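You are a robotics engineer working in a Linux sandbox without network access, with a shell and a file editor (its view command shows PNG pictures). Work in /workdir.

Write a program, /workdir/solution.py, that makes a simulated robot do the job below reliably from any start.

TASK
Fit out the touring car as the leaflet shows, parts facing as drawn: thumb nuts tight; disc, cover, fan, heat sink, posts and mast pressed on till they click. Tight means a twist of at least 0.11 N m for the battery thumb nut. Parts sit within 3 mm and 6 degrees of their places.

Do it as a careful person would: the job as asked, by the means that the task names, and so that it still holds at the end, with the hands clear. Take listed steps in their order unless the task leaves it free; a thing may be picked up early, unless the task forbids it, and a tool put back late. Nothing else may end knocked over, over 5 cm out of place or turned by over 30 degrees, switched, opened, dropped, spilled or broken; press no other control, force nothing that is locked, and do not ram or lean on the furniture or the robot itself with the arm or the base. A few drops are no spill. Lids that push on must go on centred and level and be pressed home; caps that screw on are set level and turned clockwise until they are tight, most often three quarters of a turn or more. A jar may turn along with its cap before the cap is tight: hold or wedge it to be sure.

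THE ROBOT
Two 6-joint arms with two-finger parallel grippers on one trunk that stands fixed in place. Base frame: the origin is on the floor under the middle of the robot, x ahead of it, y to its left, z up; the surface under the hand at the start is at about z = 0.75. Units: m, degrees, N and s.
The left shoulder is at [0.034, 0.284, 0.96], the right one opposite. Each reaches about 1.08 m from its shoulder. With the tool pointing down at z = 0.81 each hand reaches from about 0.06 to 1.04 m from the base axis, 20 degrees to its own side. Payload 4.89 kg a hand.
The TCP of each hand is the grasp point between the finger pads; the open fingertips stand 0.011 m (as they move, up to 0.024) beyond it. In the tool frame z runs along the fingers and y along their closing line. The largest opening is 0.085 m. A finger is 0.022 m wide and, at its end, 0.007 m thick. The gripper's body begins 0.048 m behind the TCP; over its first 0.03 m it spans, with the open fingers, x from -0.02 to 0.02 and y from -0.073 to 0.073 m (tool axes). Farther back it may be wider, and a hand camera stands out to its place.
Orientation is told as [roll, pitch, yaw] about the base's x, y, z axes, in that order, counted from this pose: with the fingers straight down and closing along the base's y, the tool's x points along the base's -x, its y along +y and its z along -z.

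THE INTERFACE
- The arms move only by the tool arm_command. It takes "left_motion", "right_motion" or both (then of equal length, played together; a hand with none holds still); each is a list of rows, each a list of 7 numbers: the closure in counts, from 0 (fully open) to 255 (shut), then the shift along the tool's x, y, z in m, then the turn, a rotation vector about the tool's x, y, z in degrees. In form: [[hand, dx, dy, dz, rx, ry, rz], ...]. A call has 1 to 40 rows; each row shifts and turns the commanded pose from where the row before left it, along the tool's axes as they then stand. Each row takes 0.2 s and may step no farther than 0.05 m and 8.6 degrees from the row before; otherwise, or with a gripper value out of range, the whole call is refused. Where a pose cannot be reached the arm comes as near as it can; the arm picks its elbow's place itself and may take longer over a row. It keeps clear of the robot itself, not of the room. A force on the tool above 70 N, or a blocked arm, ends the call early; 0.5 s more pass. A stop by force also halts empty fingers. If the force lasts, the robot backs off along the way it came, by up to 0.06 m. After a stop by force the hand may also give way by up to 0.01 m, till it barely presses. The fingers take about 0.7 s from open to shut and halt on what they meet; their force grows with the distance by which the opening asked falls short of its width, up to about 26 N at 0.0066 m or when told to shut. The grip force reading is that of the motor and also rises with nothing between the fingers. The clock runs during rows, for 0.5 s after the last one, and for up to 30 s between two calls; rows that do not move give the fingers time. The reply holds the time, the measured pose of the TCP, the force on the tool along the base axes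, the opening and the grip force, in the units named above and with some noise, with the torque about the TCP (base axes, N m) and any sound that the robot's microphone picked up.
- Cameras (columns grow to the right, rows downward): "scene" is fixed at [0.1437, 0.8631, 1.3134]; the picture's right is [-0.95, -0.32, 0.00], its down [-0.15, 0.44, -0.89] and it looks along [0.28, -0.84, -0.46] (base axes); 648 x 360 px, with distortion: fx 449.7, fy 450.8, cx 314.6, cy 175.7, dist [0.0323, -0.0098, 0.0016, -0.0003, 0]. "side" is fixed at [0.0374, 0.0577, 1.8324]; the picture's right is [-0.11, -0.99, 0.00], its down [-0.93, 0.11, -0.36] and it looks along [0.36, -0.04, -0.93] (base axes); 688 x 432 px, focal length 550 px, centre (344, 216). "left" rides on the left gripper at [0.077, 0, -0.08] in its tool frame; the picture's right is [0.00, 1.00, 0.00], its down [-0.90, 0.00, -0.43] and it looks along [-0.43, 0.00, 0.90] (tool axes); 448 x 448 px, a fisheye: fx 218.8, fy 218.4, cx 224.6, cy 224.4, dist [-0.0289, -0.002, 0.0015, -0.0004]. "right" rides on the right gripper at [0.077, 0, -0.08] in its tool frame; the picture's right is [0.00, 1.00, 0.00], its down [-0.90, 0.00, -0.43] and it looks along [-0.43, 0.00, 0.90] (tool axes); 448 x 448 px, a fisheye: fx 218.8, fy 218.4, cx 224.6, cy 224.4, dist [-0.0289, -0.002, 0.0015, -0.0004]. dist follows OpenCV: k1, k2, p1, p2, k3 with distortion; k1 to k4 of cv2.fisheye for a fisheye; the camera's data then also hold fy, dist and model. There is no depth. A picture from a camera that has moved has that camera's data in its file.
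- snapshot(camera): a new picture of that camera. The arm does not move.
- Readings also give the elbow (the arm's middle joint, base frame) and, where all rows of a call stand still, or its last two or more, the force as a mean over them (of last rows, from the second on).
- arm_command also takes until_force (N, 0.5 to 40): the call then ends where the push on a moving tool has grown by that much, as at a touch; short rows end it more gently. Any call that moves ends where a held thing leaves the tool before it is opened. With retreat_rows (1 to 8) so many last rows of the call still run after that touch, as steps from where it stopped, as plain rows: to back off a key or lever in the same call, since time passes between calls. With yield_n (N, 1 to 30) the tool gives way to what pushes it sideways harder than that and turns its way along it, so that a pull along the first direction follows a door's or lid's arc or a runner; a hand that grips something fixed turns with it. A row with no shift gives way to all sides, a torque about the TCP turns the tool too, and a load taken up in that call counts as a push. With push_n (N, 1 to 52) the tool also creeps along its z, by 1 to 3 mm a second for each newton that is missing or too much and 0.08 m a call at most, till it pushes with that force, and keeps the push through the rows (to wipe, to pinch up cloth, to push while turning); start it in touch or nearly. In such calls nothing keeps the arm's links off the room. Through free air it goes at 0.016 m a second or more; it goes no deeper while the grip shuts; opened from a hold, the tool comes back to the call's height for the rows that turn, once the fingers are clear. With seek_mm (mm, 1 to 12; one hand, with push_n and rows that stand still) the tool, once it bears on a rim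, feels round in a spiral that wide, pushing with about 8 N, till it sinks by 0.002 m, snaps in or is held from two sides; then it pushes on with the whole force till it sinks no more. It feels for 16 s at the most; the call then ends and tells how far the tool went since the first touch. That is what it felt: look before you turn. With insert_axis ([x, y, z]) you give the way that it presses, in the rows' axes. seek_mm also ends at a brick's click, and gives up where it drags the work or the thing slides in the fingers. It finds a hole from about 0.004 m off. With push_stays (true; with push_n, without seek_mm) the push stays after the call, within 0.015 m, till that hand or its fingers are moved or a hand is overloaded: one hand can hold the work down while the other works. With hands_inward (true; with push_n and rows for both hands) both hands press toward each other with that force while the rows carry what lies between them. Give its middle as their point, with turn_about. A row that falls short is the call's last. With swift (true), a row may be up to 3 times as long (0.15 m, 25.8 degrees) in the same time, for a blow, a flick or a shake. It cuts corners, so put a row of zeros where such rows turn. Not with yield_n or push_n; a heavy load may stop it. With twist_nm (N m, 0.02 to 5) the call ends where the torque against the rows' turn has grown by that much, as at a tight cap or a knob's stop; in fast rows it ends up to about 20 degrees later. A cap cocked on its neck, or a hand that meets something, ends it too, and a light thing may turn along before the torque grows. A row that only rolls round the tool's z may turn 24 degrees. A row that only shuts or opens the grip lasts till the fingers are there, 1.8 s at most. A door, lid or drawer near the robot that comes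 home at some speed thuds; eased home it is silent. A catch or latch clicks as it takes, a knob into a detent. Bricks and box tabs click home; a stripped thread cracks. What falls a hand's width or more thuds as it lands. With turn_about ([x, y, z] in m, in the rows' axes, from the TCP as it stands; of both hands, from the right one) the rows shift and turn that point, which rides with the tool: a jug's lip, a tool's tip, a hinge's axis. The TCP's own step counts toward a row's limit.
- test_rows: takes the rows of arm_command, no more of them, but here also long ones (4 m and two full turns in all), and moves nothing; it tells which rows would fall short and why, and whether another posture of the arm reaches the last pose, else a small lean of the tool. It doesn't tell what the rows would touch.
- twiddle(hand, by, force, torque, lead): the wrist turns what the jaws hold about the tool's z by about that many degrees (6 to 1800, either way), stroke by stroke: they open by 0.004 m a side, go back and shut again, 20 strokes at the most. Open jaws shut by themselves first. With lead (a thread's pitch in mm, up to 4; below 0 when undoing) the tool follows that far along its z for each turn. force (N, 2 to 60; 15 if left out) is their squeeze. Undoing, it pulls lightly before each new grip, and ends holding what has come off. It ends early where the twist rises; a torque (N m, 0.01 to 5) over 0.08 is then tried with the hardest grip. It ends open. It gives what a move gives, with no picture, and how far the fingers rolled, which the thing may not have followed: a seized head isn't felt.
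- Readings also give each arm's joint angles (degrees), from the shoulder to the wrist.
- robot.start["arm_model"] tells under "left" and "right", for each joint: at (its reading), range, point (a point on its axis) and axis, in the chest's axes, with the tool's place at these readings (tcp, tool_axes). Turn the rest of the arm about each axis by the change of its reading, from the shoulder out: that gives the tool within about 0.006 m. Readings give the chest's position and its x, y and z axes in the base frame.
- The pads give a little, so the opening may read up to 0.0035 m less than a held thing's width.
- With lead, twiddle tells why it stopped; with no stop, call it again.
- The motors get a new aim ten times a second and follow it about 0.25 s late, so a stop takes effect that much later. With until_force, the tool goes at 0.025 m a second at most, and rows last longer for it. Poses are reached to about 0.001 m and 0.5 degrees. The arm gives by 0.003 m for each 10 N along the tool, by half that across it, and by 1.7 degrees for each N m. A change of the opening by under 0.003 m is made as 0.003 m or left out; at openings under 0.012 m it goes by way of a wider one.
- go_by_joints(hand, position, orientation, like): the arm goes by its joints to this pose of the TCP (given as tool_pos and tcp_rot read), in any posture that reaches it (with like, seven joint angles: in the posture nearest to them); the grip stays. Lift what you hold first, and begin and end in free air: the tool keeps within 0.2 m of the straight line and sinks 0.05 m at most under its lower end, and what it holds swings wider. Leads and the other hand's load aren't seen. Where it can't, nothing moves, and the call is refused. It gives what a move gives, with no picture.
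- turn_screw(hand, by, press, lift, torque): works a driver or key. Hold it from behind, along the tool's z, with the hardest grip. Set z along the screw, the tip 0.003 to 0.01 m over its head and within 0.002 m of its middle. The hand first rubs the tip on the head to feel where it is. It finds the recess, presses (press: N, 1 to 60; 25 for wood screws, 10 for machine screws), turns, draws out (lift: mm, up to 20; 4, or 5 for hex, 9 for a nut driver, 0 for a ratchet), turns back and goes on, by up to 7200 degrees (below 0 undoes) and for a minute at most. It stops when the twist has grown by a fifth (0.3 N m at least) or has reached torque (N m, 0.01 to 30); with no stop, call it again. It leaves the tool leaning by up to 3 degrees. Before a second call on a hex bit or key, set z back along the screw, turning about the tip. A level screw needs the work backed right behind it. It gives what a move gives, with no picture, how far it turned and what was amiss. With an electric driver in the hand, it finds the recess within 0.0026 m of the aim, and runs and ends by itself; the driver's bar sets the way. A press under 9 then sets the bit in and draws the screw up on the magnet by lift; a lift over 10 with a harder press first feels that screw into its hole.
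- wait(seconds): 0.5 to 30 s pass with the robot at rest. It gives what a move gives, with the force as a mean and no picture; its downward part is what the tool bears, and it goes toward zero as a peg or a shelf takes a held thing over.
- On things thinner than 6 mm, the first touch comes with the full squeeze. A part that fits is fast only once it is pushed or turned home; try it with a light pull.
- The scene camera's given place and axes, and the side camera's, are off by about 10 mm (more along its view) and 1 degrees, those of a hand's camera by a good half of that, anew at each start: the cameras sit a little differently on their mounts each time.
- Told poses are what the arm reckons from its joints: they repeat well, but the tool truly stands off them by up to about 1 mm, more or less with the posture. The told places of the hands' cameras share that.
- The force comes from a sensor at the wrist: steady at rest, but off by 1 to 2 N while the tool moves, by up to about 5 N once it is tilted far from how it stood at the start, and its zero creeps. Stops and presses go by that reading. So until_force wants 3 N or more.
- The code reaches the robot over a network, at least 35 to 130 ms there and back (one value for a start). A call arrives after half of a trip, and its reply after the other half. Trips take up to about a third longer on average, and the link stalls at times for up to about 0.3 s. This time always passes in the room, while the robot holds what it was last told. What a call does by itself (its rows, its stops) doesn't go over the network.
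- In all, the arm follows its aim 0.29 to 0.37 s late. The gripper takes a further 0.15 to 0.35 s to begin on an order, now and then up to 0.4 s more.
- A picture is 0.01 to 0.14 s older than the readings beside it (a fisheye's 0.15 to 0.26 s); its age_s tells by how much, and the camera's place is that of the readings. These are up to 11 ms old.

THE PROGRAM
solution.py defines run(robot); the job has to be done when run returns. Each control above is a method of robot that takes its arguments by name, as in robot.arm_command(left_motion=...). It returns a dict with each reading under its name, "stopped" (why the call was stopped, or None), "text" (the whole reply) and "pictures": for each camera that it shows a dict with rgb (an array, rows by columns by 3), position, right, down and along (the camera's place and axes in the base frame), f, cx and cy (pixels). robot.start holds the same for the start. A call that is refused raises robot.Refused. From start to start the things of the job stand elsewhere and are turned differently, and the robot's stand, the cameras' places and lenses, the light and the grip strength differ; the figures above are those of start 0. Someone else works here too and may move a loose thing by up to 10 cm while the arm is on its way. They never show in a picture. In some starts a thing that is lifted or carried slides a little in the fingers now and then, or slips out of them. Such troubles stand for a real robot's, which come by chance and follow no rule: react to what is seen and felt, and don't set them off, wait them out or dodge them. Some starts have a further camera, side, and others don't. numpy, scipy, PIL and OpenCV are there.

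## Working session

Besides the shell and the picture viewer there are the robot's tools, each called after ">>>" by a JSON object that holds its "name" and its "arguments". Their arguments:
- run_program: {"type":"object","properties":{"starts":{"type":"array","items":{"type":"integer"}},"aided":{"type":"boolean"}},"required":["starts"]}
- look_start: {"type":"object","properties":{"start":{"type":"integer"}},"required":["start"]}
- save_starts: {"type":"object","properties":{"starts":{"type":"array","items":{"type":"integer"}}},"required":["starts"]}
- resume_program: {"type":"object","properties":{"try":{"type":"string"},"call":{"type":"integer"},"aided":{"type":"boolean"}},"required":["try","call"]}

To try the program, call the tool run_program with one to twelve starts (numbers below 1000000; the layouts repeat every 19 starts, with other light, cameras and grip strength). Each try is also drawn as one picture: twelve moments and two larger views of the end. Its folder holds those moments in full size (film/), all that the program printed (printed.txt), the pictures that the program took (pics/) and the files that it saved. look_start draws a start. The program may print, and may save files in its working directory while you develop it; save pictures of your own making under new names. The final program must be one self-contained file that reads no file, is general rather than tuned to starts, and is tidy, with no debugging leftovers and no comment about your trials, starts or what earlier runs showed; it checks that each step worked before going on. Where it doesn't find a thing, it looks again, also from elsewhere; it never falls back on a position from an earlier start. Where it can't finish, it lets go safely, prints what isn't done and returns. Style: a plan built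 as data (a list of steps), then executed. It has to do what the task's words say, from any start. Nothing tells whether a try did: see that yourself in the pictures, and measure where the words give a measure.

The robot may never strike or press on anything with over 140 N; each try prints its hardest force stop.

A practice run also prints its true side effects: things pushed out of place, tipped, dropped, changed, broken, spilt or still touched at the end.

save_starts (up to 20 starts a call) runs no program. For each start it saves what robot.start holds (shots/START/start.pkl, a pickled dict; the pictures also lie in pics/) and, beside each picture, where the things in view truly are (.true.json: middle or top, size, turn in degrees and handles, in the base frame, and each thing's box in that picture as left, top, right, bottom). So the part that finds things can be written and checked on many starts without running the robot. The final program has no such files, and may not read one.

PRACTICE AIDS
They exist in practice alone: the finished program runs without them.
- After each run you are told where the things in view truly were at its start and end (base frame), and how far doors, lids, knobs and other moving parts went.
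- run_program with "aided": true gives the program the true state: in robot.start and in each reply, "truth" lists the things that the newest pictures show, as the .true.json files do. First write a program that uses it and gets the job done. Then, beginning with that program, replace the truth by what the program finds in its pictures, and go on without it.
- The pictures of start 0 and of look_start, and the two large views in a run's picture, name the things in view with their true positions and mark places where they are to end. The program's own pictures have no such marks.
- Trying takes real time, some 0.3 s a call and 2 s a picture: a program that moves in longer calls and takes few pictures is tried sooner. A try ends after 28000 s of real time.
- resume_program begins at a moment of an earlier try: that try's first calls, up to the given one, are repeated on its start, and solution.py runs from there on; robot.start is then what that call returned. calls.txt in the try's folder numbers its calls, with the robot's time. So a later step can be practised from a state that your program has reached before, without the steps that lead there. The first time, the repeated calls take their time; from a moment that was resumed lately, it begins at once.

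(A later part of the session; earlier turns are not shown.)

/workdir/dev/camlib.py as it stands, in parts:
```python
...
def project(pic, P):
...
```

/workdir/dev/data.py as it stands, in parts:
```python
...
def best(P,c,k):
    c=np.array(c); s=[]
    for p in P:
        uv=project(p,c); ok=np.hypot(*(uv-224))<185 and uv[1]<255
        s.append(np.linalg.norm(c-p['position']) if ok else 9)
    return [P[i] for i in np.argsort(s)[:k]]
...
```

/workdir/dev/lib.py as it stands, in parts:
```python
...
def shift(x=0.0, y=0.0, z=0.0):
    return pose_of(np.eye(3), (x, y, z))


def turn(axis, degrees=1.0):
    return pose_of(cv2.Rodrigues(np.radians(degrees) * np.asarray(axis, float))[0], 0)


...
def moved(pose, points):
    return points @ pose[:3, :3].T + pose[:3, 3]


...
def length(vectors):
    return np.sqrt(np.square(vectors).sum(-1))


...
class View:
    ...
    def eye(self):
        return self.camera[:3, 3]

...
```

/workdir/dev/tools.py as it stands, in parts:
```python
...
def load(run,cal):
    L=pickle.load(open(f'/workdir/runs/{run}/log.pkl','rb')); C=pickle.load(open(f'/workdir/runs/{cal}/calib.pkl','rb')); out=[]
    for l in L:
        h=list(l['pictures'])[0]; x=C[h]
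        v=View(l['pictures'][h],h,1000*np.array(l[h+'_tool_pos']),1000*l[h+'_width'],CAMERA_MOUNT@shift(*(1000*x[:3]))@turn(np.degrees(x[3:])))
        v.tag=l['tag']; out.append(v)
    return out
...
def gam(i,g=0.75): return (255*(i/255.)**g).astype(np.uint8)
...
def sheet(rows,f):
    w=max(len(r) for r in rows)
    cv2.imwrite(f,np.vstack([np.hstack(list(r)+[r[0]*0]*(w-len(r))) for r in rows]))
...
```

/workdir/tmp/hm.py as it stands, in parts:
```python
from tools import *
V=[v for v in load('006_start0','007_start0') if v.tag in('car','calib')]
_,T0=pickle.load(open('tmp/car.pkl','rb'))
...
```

View /workdir/tmp/sides0.png

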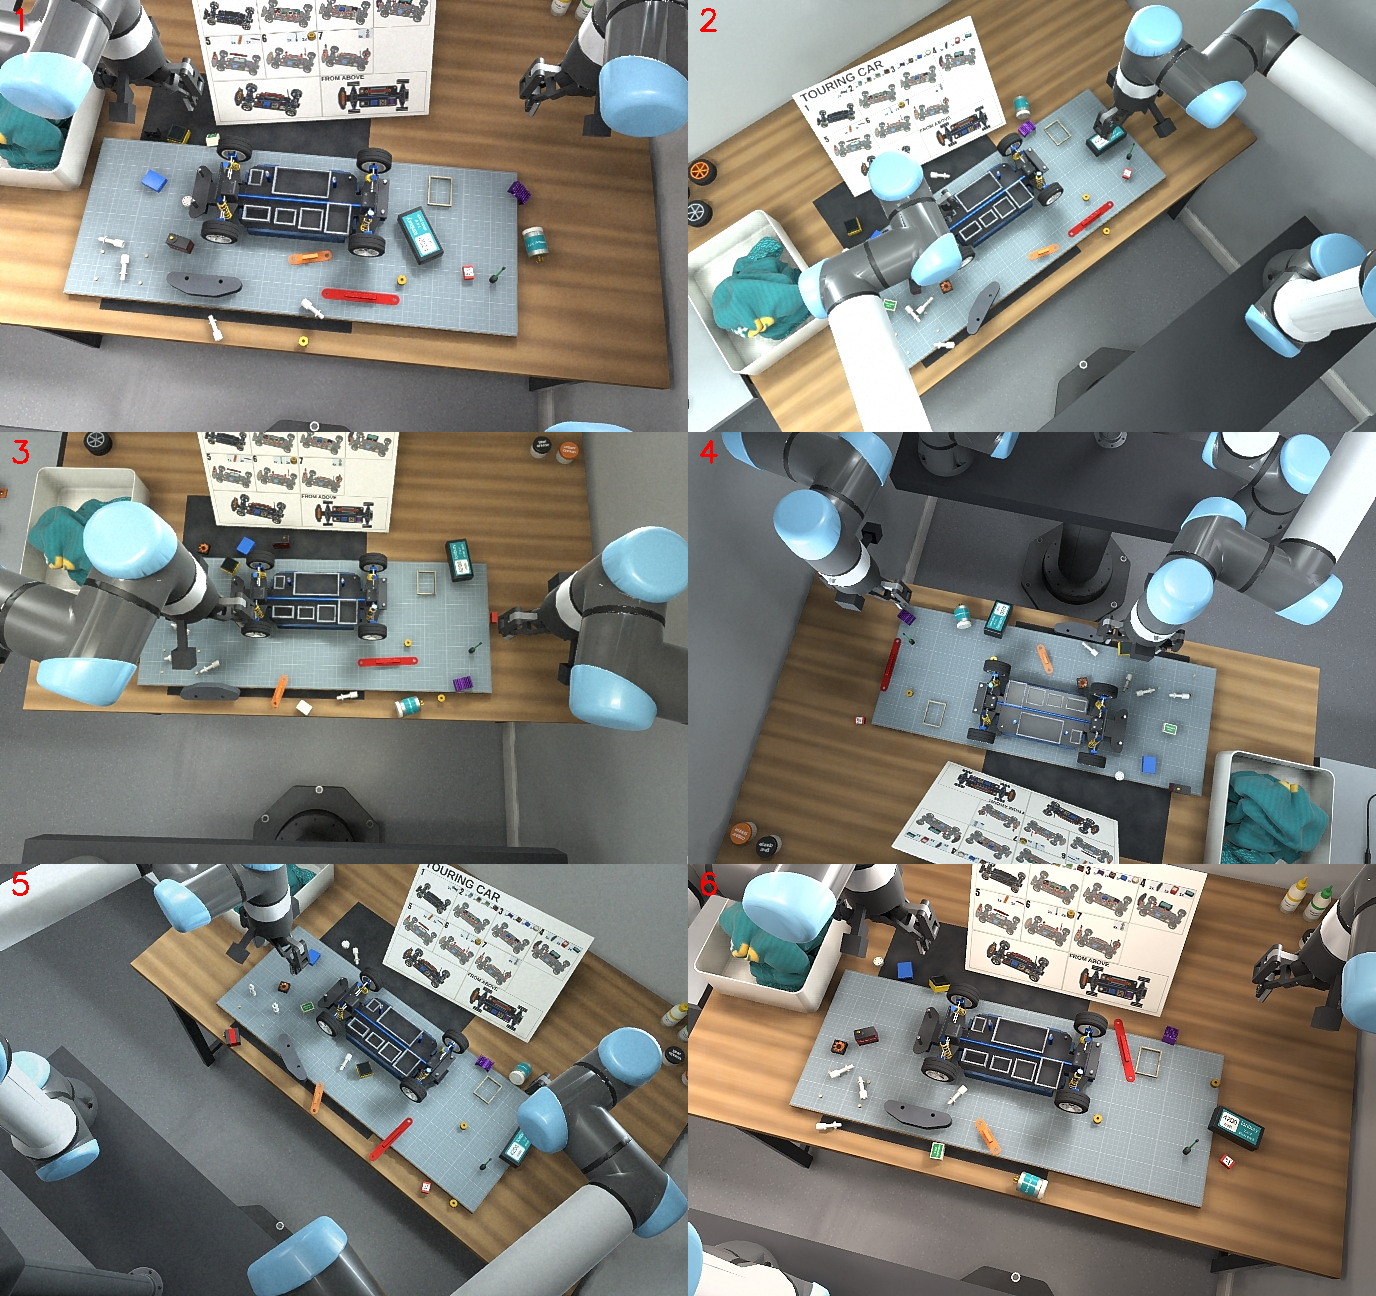

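View /workdir/start0/pics/000_scene.png

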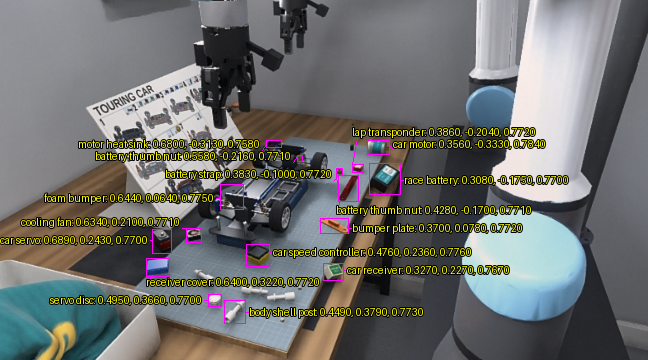

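View /workdir/tmp/sides1.png

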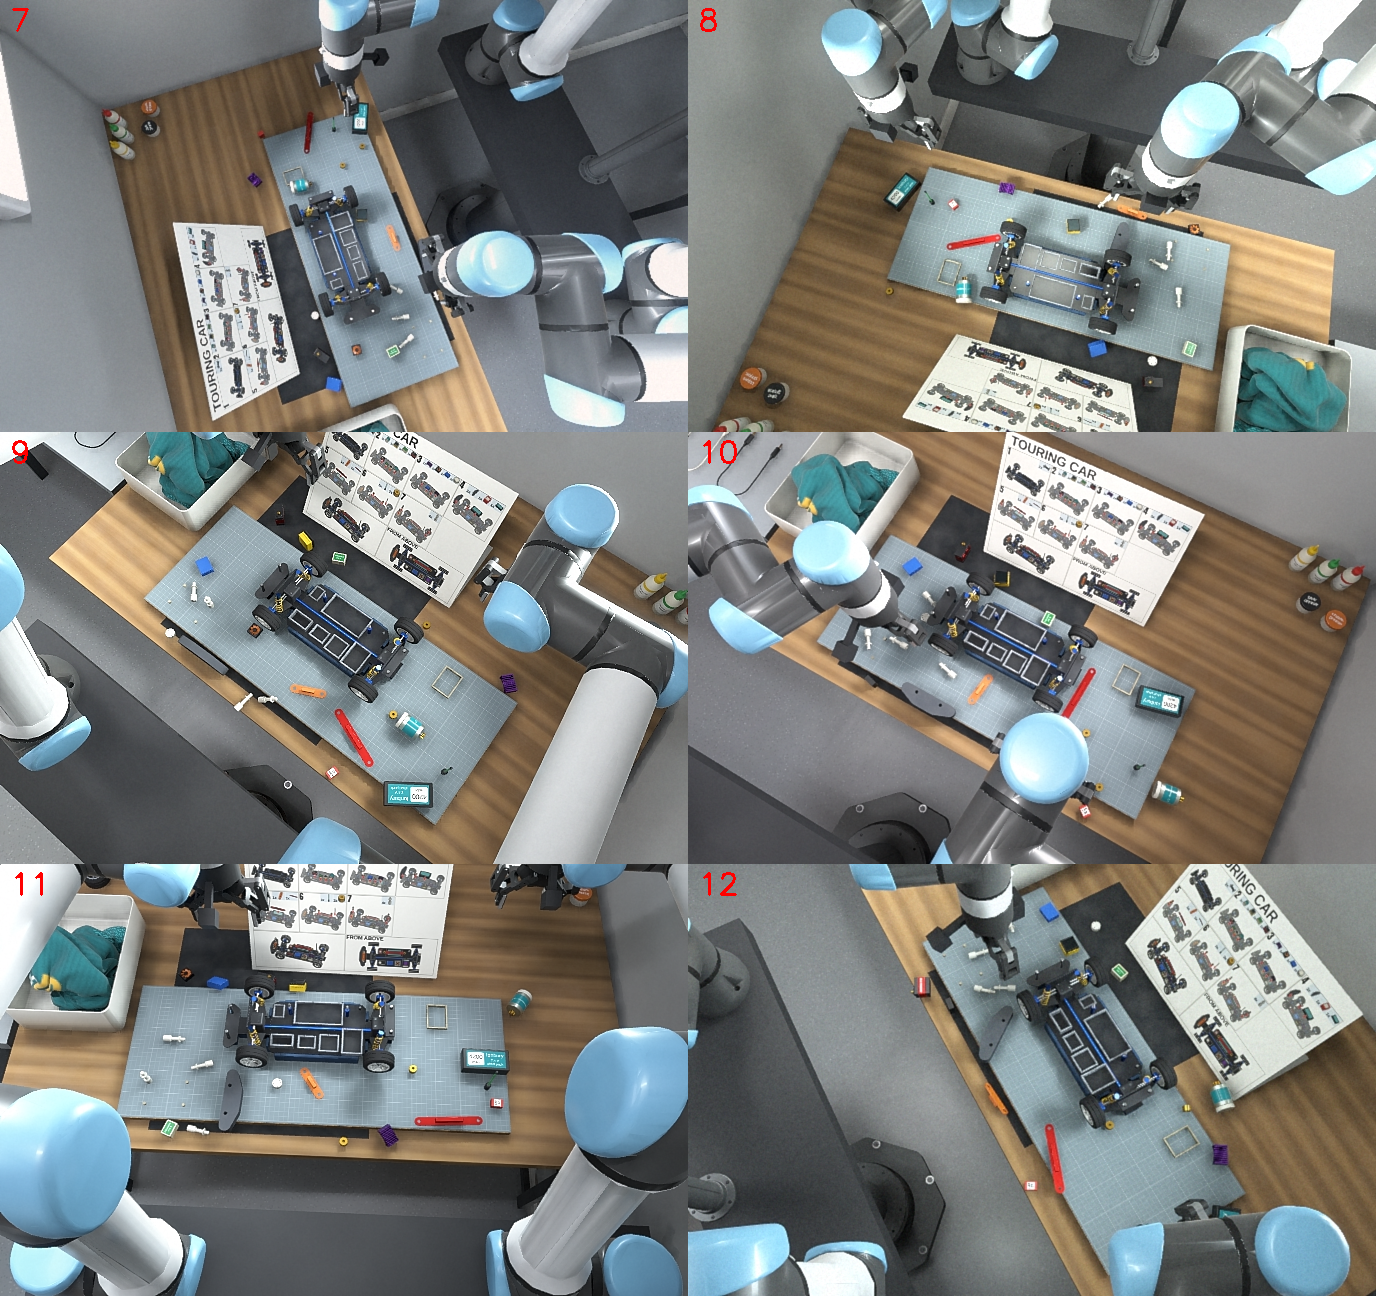

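View /workdir/tmp/sides2.png

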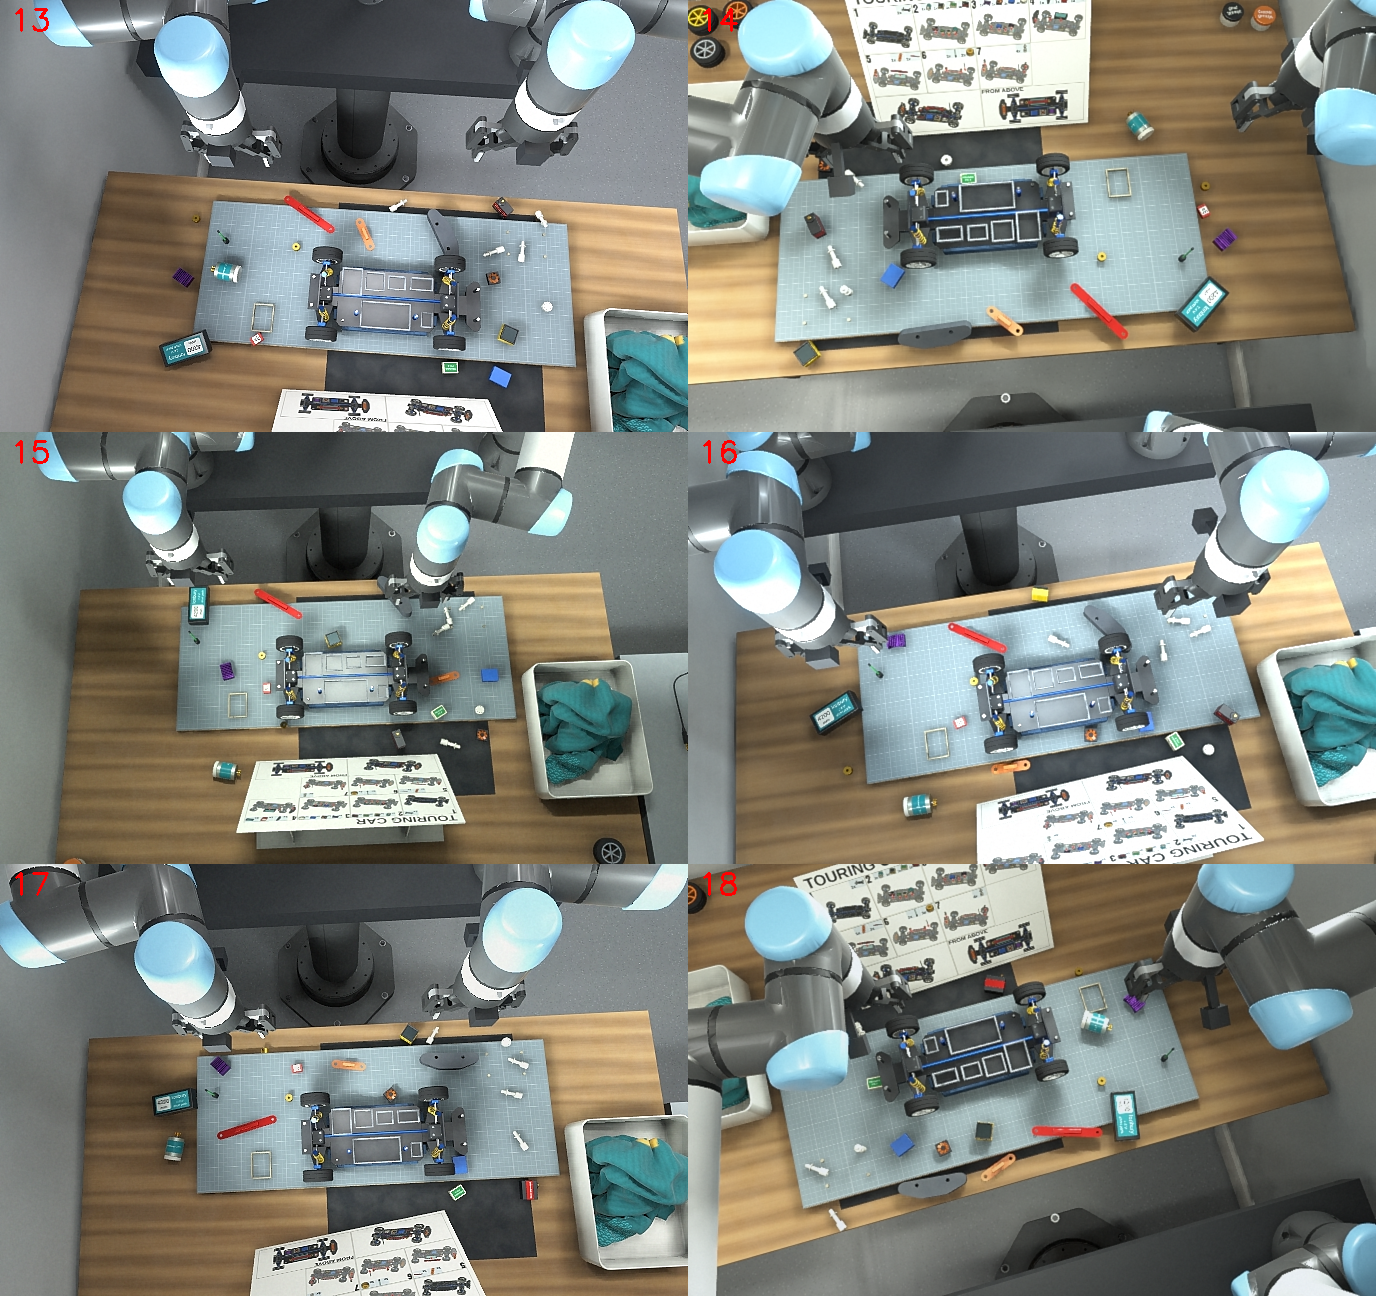

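```bash
cd /workdir; cat tmp/leaf.py tmp/plane.py dev/camlib.py; python3 - <<'E'
import pickle,numpy as np
s=pickle.load(open('shots/0/start.pkl','rb'))
print(s.keys()); 
import pprint; pprint.pprint(s['arm_model'],width=170,compact=True)
for i in range(19):
    s=pickle.load(open(f'shots/{i}/start.pkl','rb'))
    print(i,list(s['pictures']),s['left_tool_pos'],s['right_tool_pos'],s['chest position'],s['chest axes'][0],s['left_tcp_rot'])
E
```

```text
import sys; sys.path.insert(0,'dev')
from camlib import *
import pickle
L=pickle.load(open('runs/005_start0/explore1.pkl','rb'))
P=[l['pictures']['right'] for l in L]
t=np.radians(61); n=np.array([-np.sin(t),0,np.cos(t)]); up=np.array([np.cos(t),0,np.sin(t)]); u=np.array([0,-1.,0]);o=np.array([0.71,0,0.75])
def view(i,a,h,w=0.16,hh=0.1,s=0.0002):
    return ortho(P[i],o+u*(a-w/2)+up*(h+hh/2),u,-up,int(w/s),int(hh/s),s)[:,:,::-1]
cv2.imwrite('tmp/a.png',np.vstack([np.hstack([view(2,0.13,0.055),view(3,0.13,0.055)]),np.hstack([view(5,-0.07,0.055),view(11,-0.03,0.235)]),np.hstack([view(10,0.07,0.235),view(9,0.17,0.235)])]))
cv2.imwrite('tmp/b.png',np.hstack([view(i,a,0.145,0.11) for i,a in ((6,-0.125),(7,-0.025),(8,0.075))]))
import sys; sys.path.insert(0,'dev')
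from camlib import *
import pickle
from scipy.optimize import minimize
L=pickle.load(open('runs/004_start0/explore0.pkl','rb'))
P=[l['pictures']['right'] for l in L[1:9]]
def frame(q):
    x0,t,a=q; t=np.radians(t*100);a=np.radians(a*100)
    u=np.array([np.sin(a),-np.cos(a),0]); f=np.array([np.cos(a),np.sin(a),0]); v=-(f*np.cos(t)+np.array([0,0,np.sin(t)]))
    return np.array([x0,0,0.75]),u,v
def cost(q):
    o,u,v=frame(q)
    ims=[cv2.GaussianBlur(ortho(p,o-0.08*u-0.12*v,u,v,160,110,0.001).astype(np.float32).mean(2),(0,0),2) for p in (P[1],P[3],P[5],P[2],P[4])]
    ims=[(i-i.mean())/i.std() for i in ims]
    return np.var(ims,0).mean()
best=min(((cost([x,t,0]),x,t) for x in np.arange(0.68,0.8,0.01) for t in np.arange(0.3,0.75,0.05)))
r=minimize(cost,[best[1],best[2],0.001],method='Nelder-Mead');print(r.x,r.fun)
o,u,v=frame(r.x)
cv2.imwrite('tmp/a.png',ortho(P[3],o-0.25*u-0.35*v,u,v,1000,740,0.0005)[:,:,::-1])
import numpy as np, cv2
def project(pic, P):
    P=np.asarray(P,float); d=P-np.array(pic['position'])
    x=d@np.array(pic['right']); y=d@np.array(pic['down']); z=d@np.array(pic['along'])
    if pic.get('model')=='fisheye':
        r=np.hypot(x,y)+1e-12; th=np.arctan2(r,z); k=pic['dist']; t2=th*th
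        td=th*(1+t2*(k[0]+t2*(k[1]+t2*(k[2]+t2*k[3]))))
        return np.stack([pic['f']*td*x/r+pic['cx'], pic['fy']*td*y/r+pic['cy']],-1)
    a=x/z;b=y/z
    if 'dist' in pic:
        k=pic['dist']; r2=a*a+b*b; g=1+r2*(k[0]+r2*(k[1]+r2*k[4]))
        a,b=a*g+2*k[2]*a*b+k[3]*(r2+2*a*a), b*g+k[2]*(r2+2*b*b)+2*k[3]*a*b
    return np.stack([pic['f']*a+pic['cx'], pic.get('fy',pic['f'])*b+pic['cy']],-1)
def ortho(pic, o, u, v, nu, nv, s):
    U,V=np.meshgrid(np.arange(nu)*s,np.arange(nv)*s)
    P=np.array(o)+U[...,None]*np.array(u)+V[...,None]*np.array(v)
    m=project(pic,P).astype(np.float32)
    return cv2.remap(pic['rgb'],m[...,0],m[...,1],cv2.INTER_CUBIC)
dict_keys(['stopped', 'text', 't', 'left_tool_pos', 'left_tcp_rot', 'left_contact_force', 'left_torque', 'left_width', 'left_finger_force', 'left_joint angles', 'left_elbow', 'right_tool_pos', 'right_tcp_rot', 'right_contact_force', 'right_torque', 'right_width', 'right_finger_force', 'right_joint angles', 'right_elbow', 'chest position', 'chest axes', 'pictures', 'arm_model'])
{'left': {'at': [10.73, 2.65, 0.0, 102.1, 104.81, 90.03, 10.72],
          'axis': [[0.0, 0.0, -1.0], [0.1862, 0.9825, 0.0], [0.0, 0.0, 0.0], [0.1862, 0.9825, 0.0], [-0.1862, -0.9825, 0.0], [0.9825, -0.1862, 0.001],
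                   [-0.0011, -0.0003, 1.0]],
          'point': [[0.06, 0.42, 0.0], [0.0343, 0.2844, 0.0], [0.0343, 0.2844, 0.0], [0.078, 0.4095, 0.4245], [0.4505, 0.3389, 0.3247], [0.4268, 0.2141, 0.3247],
                    [0.5252, 0.1955, 0.2248]],
          'range': [[-170.0, 170.0], [-95.0, 112.0], [0.0, 0.0], [2.0, 164.0], [-66.0, 273.0], [-170.0, 170.0], [-175.0, 175.0]],
          'slides': [False, False, False, False, False, False, False],
          'tcp': [0.5253, 0.1956, 0.0828],
          'tool_axes': [[-1.0, 0.0002, -0.0011], [0.0002, 1.0, 0.0003], [0.0011, 0.0003, -1.0]]},
 'right': {'at': [-4.94, 7.96, 0.0, 94.47, 102.41, 89.99, -4.96],
           'axis': [[0.0, 0.0, 1.0], [0.086, 0.9963, 0.0], [0.0, 0.0, 0.0], [0.086, 0.9963, 0.0], [-0.086, -0.9963, 0.0], [-0.9963, 0.086, 0.0003],
                    [-0.0003, 0.0002, -1.0]],
           'point': [[0.06, -0.42, 0.0], [0.0719, -0.2825, 0.0], [0.0719, -0.2825, 0.0], [0.1192, -0.4181, 0.4209], [0.5006, -0.451, 0.3365], [0.5116, -0.3245, 0.3365],
                     [0.6112, -0.3331, 0.2365]],
           'range': [[-170.0, 170.0], [-95.0, 112.0], [0.0, 0.0], [2.0, 164.0], [-66.0, 273.0], [-170.0, 170.0], [-175.0, 175.0]],
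           'slides': [False, False, False, False, False, False, False],
           'tcp': [0.6111, -0.333, 0.0944],
           'tool_axes': [[-1.0, -0.0005, 0.0003], [-0.0005, 1.0, 0.0002], [-0.0003, 0.0002, -1.0]]}}
0 ['scene', 'right', 'left', 'side'] [0.5254, 0.1959, 1.0428] [0.6111, -0.3328, 1.0544] [0.0, -0.0, 0.9599] [1.0, 0.0004, 0.0] [0.0, -0.1, 0.0]
1 ['scene', 'right', 'left', 'side'] [0.6368, 0.2186, 1.0393] [0.6513, -0.3574, 1.0788] [0.0001, -0.0001, 0.9599] [1.0, 0.0004, 0.0] [-0.2, 0.1, 0.0]
2 ['scene', 'right', 'left', 'side'] [0.5841, 0.1859, 1.0481] [0.5112, -0.2293, 1.1207] [0.0, 0.0001, 0.9602] [1.0, 0.0, 0.0] [0.0, 0.0, 0.0]
3 ['scene', 'right', 'left', 'side'] [0.5499, 0.1092, 1.1314] [0.5444, -0.3952, 1.1115] [0.0002, -0.0001, 0.96] [1.0, 0.0004, 0.0] [-0.1, 0.0, 0.1]
4 ['scene', 'right', 'left', 'side'] [0.55, 0.1108, 1.0433] [0.5728, -0.3733, 1.0706] [0.0, 0.0002, 0.9598] [1.0, 0.0004, 0.0] [0.0, -0.1, 0.1]
5 ['scene', 'right', 'left', 'side'] [0.5386, 0.1551, 1.1459] [0.6289, -0.4182, 1.1033] [0.0, -0.0001, 0.9598] [1.0, 0.0, 0.0] [0.0, 0.0, 0.0]
6 ['scene', 'right', 'left', 'side'] [0.59, 0.2528, 1.1152] [0.6212, -0.3209, 1.1338] [0.0001, -0.0, 0.9599] [1.0, 0.0004, 0.0] [0.0, 0.0, 0.1]
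7 ['scene', 'right', 'left', 'side'] [0.5464, 0.1268, 1.1207] [0.5803, -0.3221, 1.0666] [-0.0002, -0.0001, 0.9602] [1.0, 0.0004, 0.0] [-0.1, 0.0, 0.2]
8 ['scene', 'right', 'left', 'side'] [0.4732, 0.0359, 1.1026] [0.4466, -0.4261, 1.0555] [0.0001, -0.0, 0.9599] [1.0, 0.0004, 0.0] [0.0, -0.1, 0.0]
9 ['scene', 'right', 'left', 'side'] [0.6652, 0.2191, 1.0596] [0.6635, -0.2436, 1.0584] [-0.0001, -0.0001, 0.96] [1.0, 0.0, 0.0] [0.0, 0.0, 0.1]
10 ['scene', 'right', 'left', 'side'] [0.5596, 0.0273, 1.0378] [0.466, -0.312, 1.1398] [-0.0001, 0.0002, 0.9599] [1.0, 0.0, 0.0] [0.0, 0.0, 0.0]
11 ['scene', 'right', 'left', 'side'] [0.5965, 0.2168, 1.0784] [0.6813, -0.2968, 1.0448] [0.0001, -0.0, 0.9598] [1.0, 0.0004, 0.0] [-0.1, 0.1, 0.1]
12 ['scene', 'right', 'left', 'side'] [0.5562, 0.0691, 1.0432] [0.5822, -0.4922, 1.0796] [-0.0002, 0.0001, 0.9599] [1.0, 0.0004, 0.0] [0.0, 0.0, 0.0]
13 ['scene', 'right', 'left', 'side'] [0.5127, 0.2267, 1.1446] [0.525, -0.1955, 1.1001] [0.0001, -0.0001, 0.96] [1.0, 0.0, 0.0] [0.0, 0.0, 0.0]
14 ['scene', 'right', 'left', 'side'] [0.5468, 0.1256, 1.093] [0.5497, -0.4467, 1.1064] [0.0001, -0.0001, 0.9599] [1.0, 0.0, 0.0] [-0.1, -0.1, 0.0]
15 ['scene', 'right', 'left', 'side'] [0.5459, 0.1273, 1.0493] [0.5175, -0.2976, 1.1211] [0.0001, -0.0, 0.96] [1.0, 0.0004, 0.0] [0.0, 0.0, 0.0]
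16 ['scene', 'right', 'left', 'side'] [0.6093, 0.275, 1.1044] [0.5719, -0.2596, 1.0467] [0.0001, -0.0001, 0.9599] [1.0, 0.0, 0.0] [0.0, 0.0, 0.0]
17 ['scene', 'right', 'left', 'side'] [0.5192, 0.2121, 1.1077] [0.5367, -0.162, 1.1083] [0.0, 0.0001, 0.96] [1.0, 0.0, 0.0] [0.0, 0.0, 0.0]
18 ['scene', 'right', 'left', 'side'] [0.6139, 0.2102, 1.0866] [0.5168, -0.2162, 1.1447] [0.0, 0.0, 0.96] [1.0, 0.0, 0.0] [0.0, 0.0, 0.0]
```

```bash
cd /workdir; cat > tmp/room.py <<'E'
from tools import *
from camlib import project
import pickle
from scipy.optimize import minimize
def orth(p,T,z,xs,ys):
    U,V=np.meshgrid(xs,ys); P=moved(T,np.stack([U,V,0*U+z],-1))/1000
    m=project(p,P).astype(np.float32); return cv2.remap(p['rgb'],m[...,0],m[...,1],cv2.INTER_LINEAR)
S=[pickle.load(open(f'shots/{i}/start.pkl','rb'))['pictures']['side'] for i in range(19)]
T0=shift(543.2,25,766)@turn(Z,89.94)
xs=np.arange(420,-420,-2.);ys=np.arange(-130,240,2.)
def feat(im): 
    im=im.astype(np.float32); return np.dstack([np.clip((im[...,2]-im[...,0])/(im.sum(2)+30),-.15,.15)*6,np.log(im.mean(2)+20)*.7])
ref=feat(orth(S[13],shift(530,60,766)@turn(Z,90),0,xs,ys))
ref=feat(orth(S[0],T0,0,xs,ys)); ref-=ref.mean((0,1))
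out={};ims=[]
for i,p in enumerate(S):
    def cost(q,s=2):
        f=feat(orth(p,shift(q[0],q[1],766+q[3])@turn(Z,q[2]),0,xs,ys)); f-=f.mean((0,1))
        return np.minimum(np.abs(cv2.GaussianBlur(f-ref,(0,0),s)),.25).mean()
    b=min((cost([x,y,90,0],4),x,y) for x in range(460,660,20) for y in range(-120,160,20))
    q=np.array([b[1],b[2],90,0.])
    for s in (4,1): q=minimize(cost,q,args=(s,),method='Nelder-Mead',options=dict(initial_simplex=q+np.vstack([np.zeros(4),np.diag([6,6,2,8])]),xatol=.1,fatol=1e-5)).x
    print(i,q); out[i]=q
    im=orth(p,shift(q[0],q[1],766+q[3])@turn(Z,q[2]),-16,np.arange(720,-760,-3.2),np.arange(-420,330,3.2))[:,:,::-1].copy()
    cv2.putText(im,str(i),(5,20),0,.7,(0,0,255),2); ims.append(im)
pickle.dump(out,open('tmp/bench.pkl','wb'))
sheet([ims[i:i+3] for i in range(0,19,3)],'tmp/a.png')
big=[orth(p,shift(out[i][0],out[i][1],766+out[i][3])@turn(Z,out[i][2]),-16,np.arange(800,-800,-1.),np.arange(-520,330,1.)) for i,p in enumerate(S)]
big=np.array(big).astype(np.float32); big[big.sum(3)==0]=np.nan
m=np.nan_to_num(np.nanmedian(big,0)).astype(np.uint8)[:,:,::-1].copy()
for x in range(0,1600,100): cv2.line(m,(x,0),(x,12),(0,0,255)); cv2.putText(m,str(800-x),(x,24),0,.4,(0,0,255))
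for y in range(20,850,100): cv2.line(m,(0,y),(12,y),(0,0,255)); cv2.putText(m,str(y-520),(14,y+4),0,.4,(0,0,255))
cv2.imwrite('tmp/b.png',m)
E
time ./py tmp/room.py 2>&1 | grep -v Warn
```

```text
  m=np.nan_to_num(np.nanmedian(big,0)).astype(np.uint8)[:,:,::-1].copy()
0 [543.2   25.    89.94  -0.  ]
1 [606.95   7.31  89.69 -13.01]
2 [653.91  -0.35  89.33 -50.78]
3 [704.35 -44.9   90.88 -16.46]
4 [697.62 -51.93  90.05  -7.25]
5 [699.41 -19.17  89.77  11.2 ]
6 [602.25  71.52  89.71 -18.63]
7 [708.05 -47.8   89.57  -6.08]
8 [593.2  -86.03  89.57   1.98]
9 [554.42  22.35  90.23   3.61]
10 [ 689.45 -129.63   91.4    -2.28]
11 [546.89  69.48  90.21   7.33]
12 [699.2  -64.25  90.93 -10.3 ]
13 [707.09  60.95  89.7   -8.83]
14 [536.26 -34.39  90.62   0.77]
15 [649.46 -44.73  89.94  -1.28]
16 [633.88  62.42  89.65  -2.52]
17 [702.45  72.76  89.62  -7.66]
18 [593.36  63.49  90.72  -7.64]
real	1m20.420s
user	1m3.703s
sys	0m16.012s
```

View /workdir/tmp/a.png

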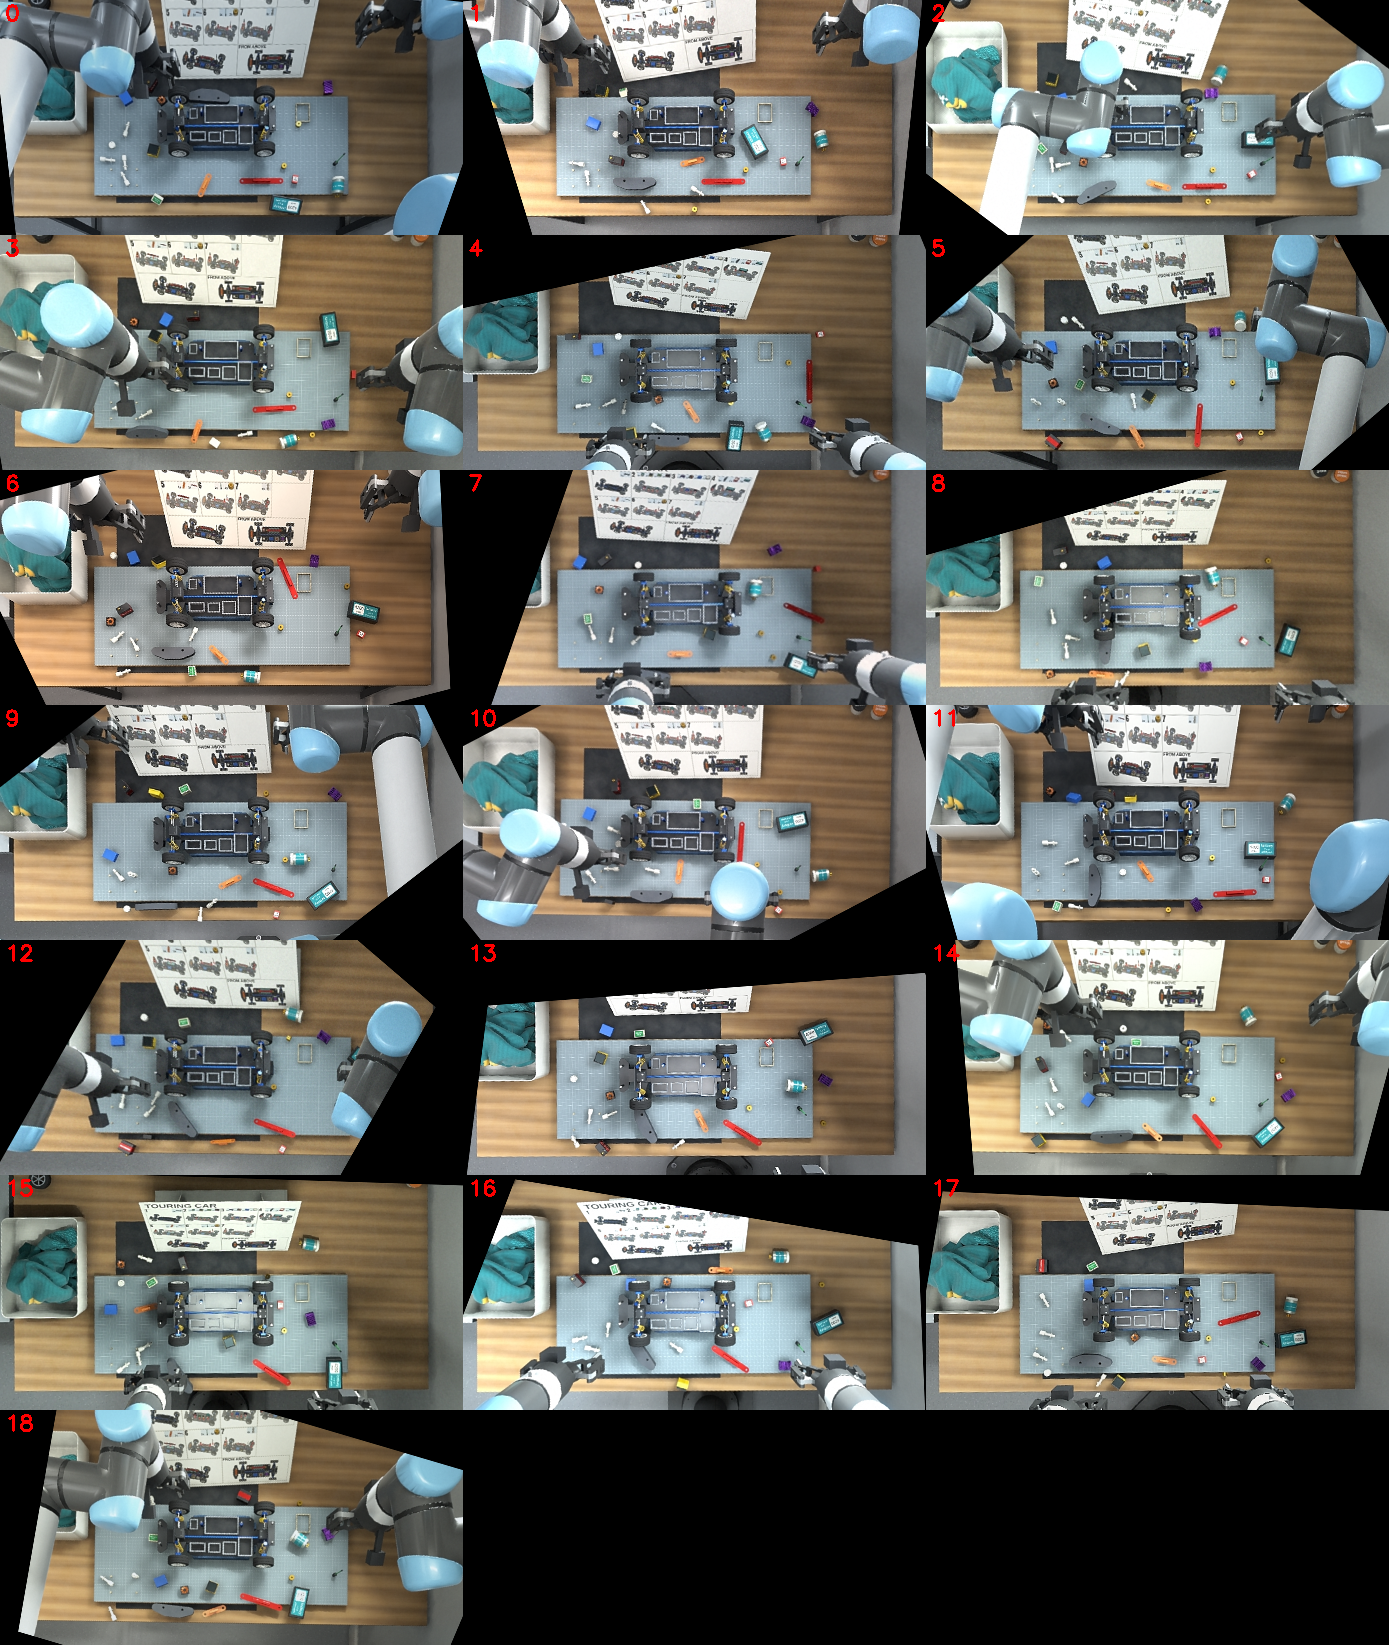

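View /workdir/tmp/b.png

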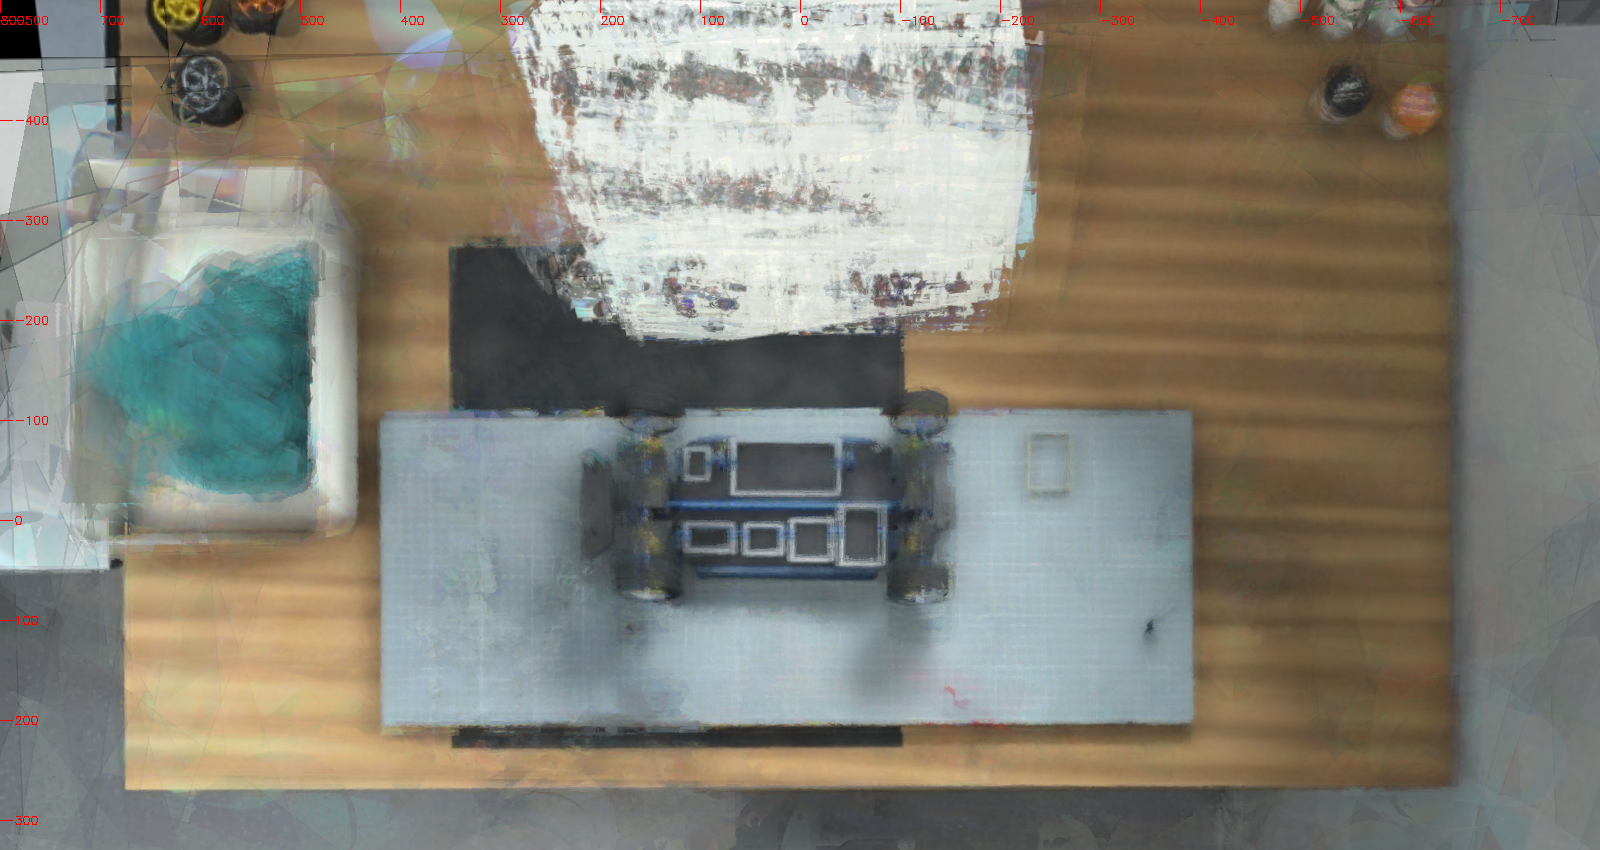

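```bash
cd /workdir
cat > tmp/mos.py <<'E'
from tools import *
V=load('006_start0','007_start0')+load('007_start0','007_start0')
T0=shift(543.2,25,766)@turn(Z,89.94)
print([(v.tag,v.side,int(v.eye[2])) for v in V if v.tag in('calib',)])
def mosaic(z,xs,ys,k=5):
    U,W=np.meshgrid(xs,ys); P=moved(T0,np.stack([U,W,0*U+z],-1)); best=np.full(U.shape+(k,),-9.,np.float32); col=np.zeros(U.shape+(k,3),np.uint8)
    for v in V:
        if v.tag=='finger': continue
        uv=v.project(P); d=v.eye-P; ok=(length(uv-224)<205)&(uv[...,1]<245)
        s=np.where(ok,(d[...,2]/length(d))**3/length(d),-9); j=best.argmin(2); i0,i1=np.nonzero(s>best.min(2))
        if not len(i0): continue
        c=cv2.remap(v.rgb,uv.astype(np.float32),None,cv2.INTER_LINEAR)
        best[i0,i1,j[i0,i1]]=s[i0,i1]; col[i0,i1,j[i0,i1]]=c[i0,i1]
    return np.median(col,2).astype(np.uint8)[:,:,::-1].copy()
xs=np.arange(760,-760,-1.);ys=np.arange(-360,300,1.)
ims=[]
for z in (0,-16):
    m=gam(mosaic(z,xs,ys,3))
    for x in range(10,1520,50): cv2.line(m,(x,0),(x,12),(0,0,255)); cv2.putText(m,str(760-x),(x,24),0,.4,(0,0,255))
    for y in range(10,660,50): cv2.line(m,(0,y),(12,y),(0,0,255)); cv2.putText(m,str(y-360),(14,y+4),0,.4,(0,0,255))
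    ims.append(m)
cv2.imwrite('tmp/a.png',np.vstack(ims))
E
time ./py tmp/mos.py; grep -n -i "block\|STOP\|short" runs/006_start11/printed.txt | head; tail -12 runs/006_start11/calls.txt | cut -c1-250
```

```text
[('calib', 'left', 1042), ('calib', 'left', 1044), ('calib', 'left', 1021), ('calib', 'left', 1025), ('calib', 'left', 1030), ('calib', 'left', 1042), ('calib', 'left', 1041), ('calib', 'left', 1050), ('calib', 'left', 1042), ('calib', 'left', 1041), ('calib', 'left', 1050), ('calib', 'right', 1043), ('calib', 'right', 1038), ('calib', 'right', 1027), ('calib', 'right', 1026), ('calib', 'right', 1027), ('calib', 'right', 1043), ('calib', 'right', 1043), ('calib', 'right', 1047), ('calib', 'right', 1042), ('calib', 'right', 1042), ('calib', 'right', 1047)]
1:STOP stopped in row 7 (right hand): the arm was blocked; the commanded pose is now the measured one
45:STOP stopped in row 18 (right hand): the arm was blocked (forearm on something outside); the commanded pose is now the measured one
142 208.8 s snapshot
143 212.1 s arm_command
144 212.2 s snapshot
145 217.8 s arm_command
146 217.8 s snapshot
147 221.2 s arm_command
148 221.3 s snapshot
149 224.7 s arm_command
150 224.8 s snapshot
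151 230.3 s arm_command
152 230.4 s snapshot
153 235.5 s arm_command
real	0m49.014s
user	0m47.650s
sys	0m0.969s
```

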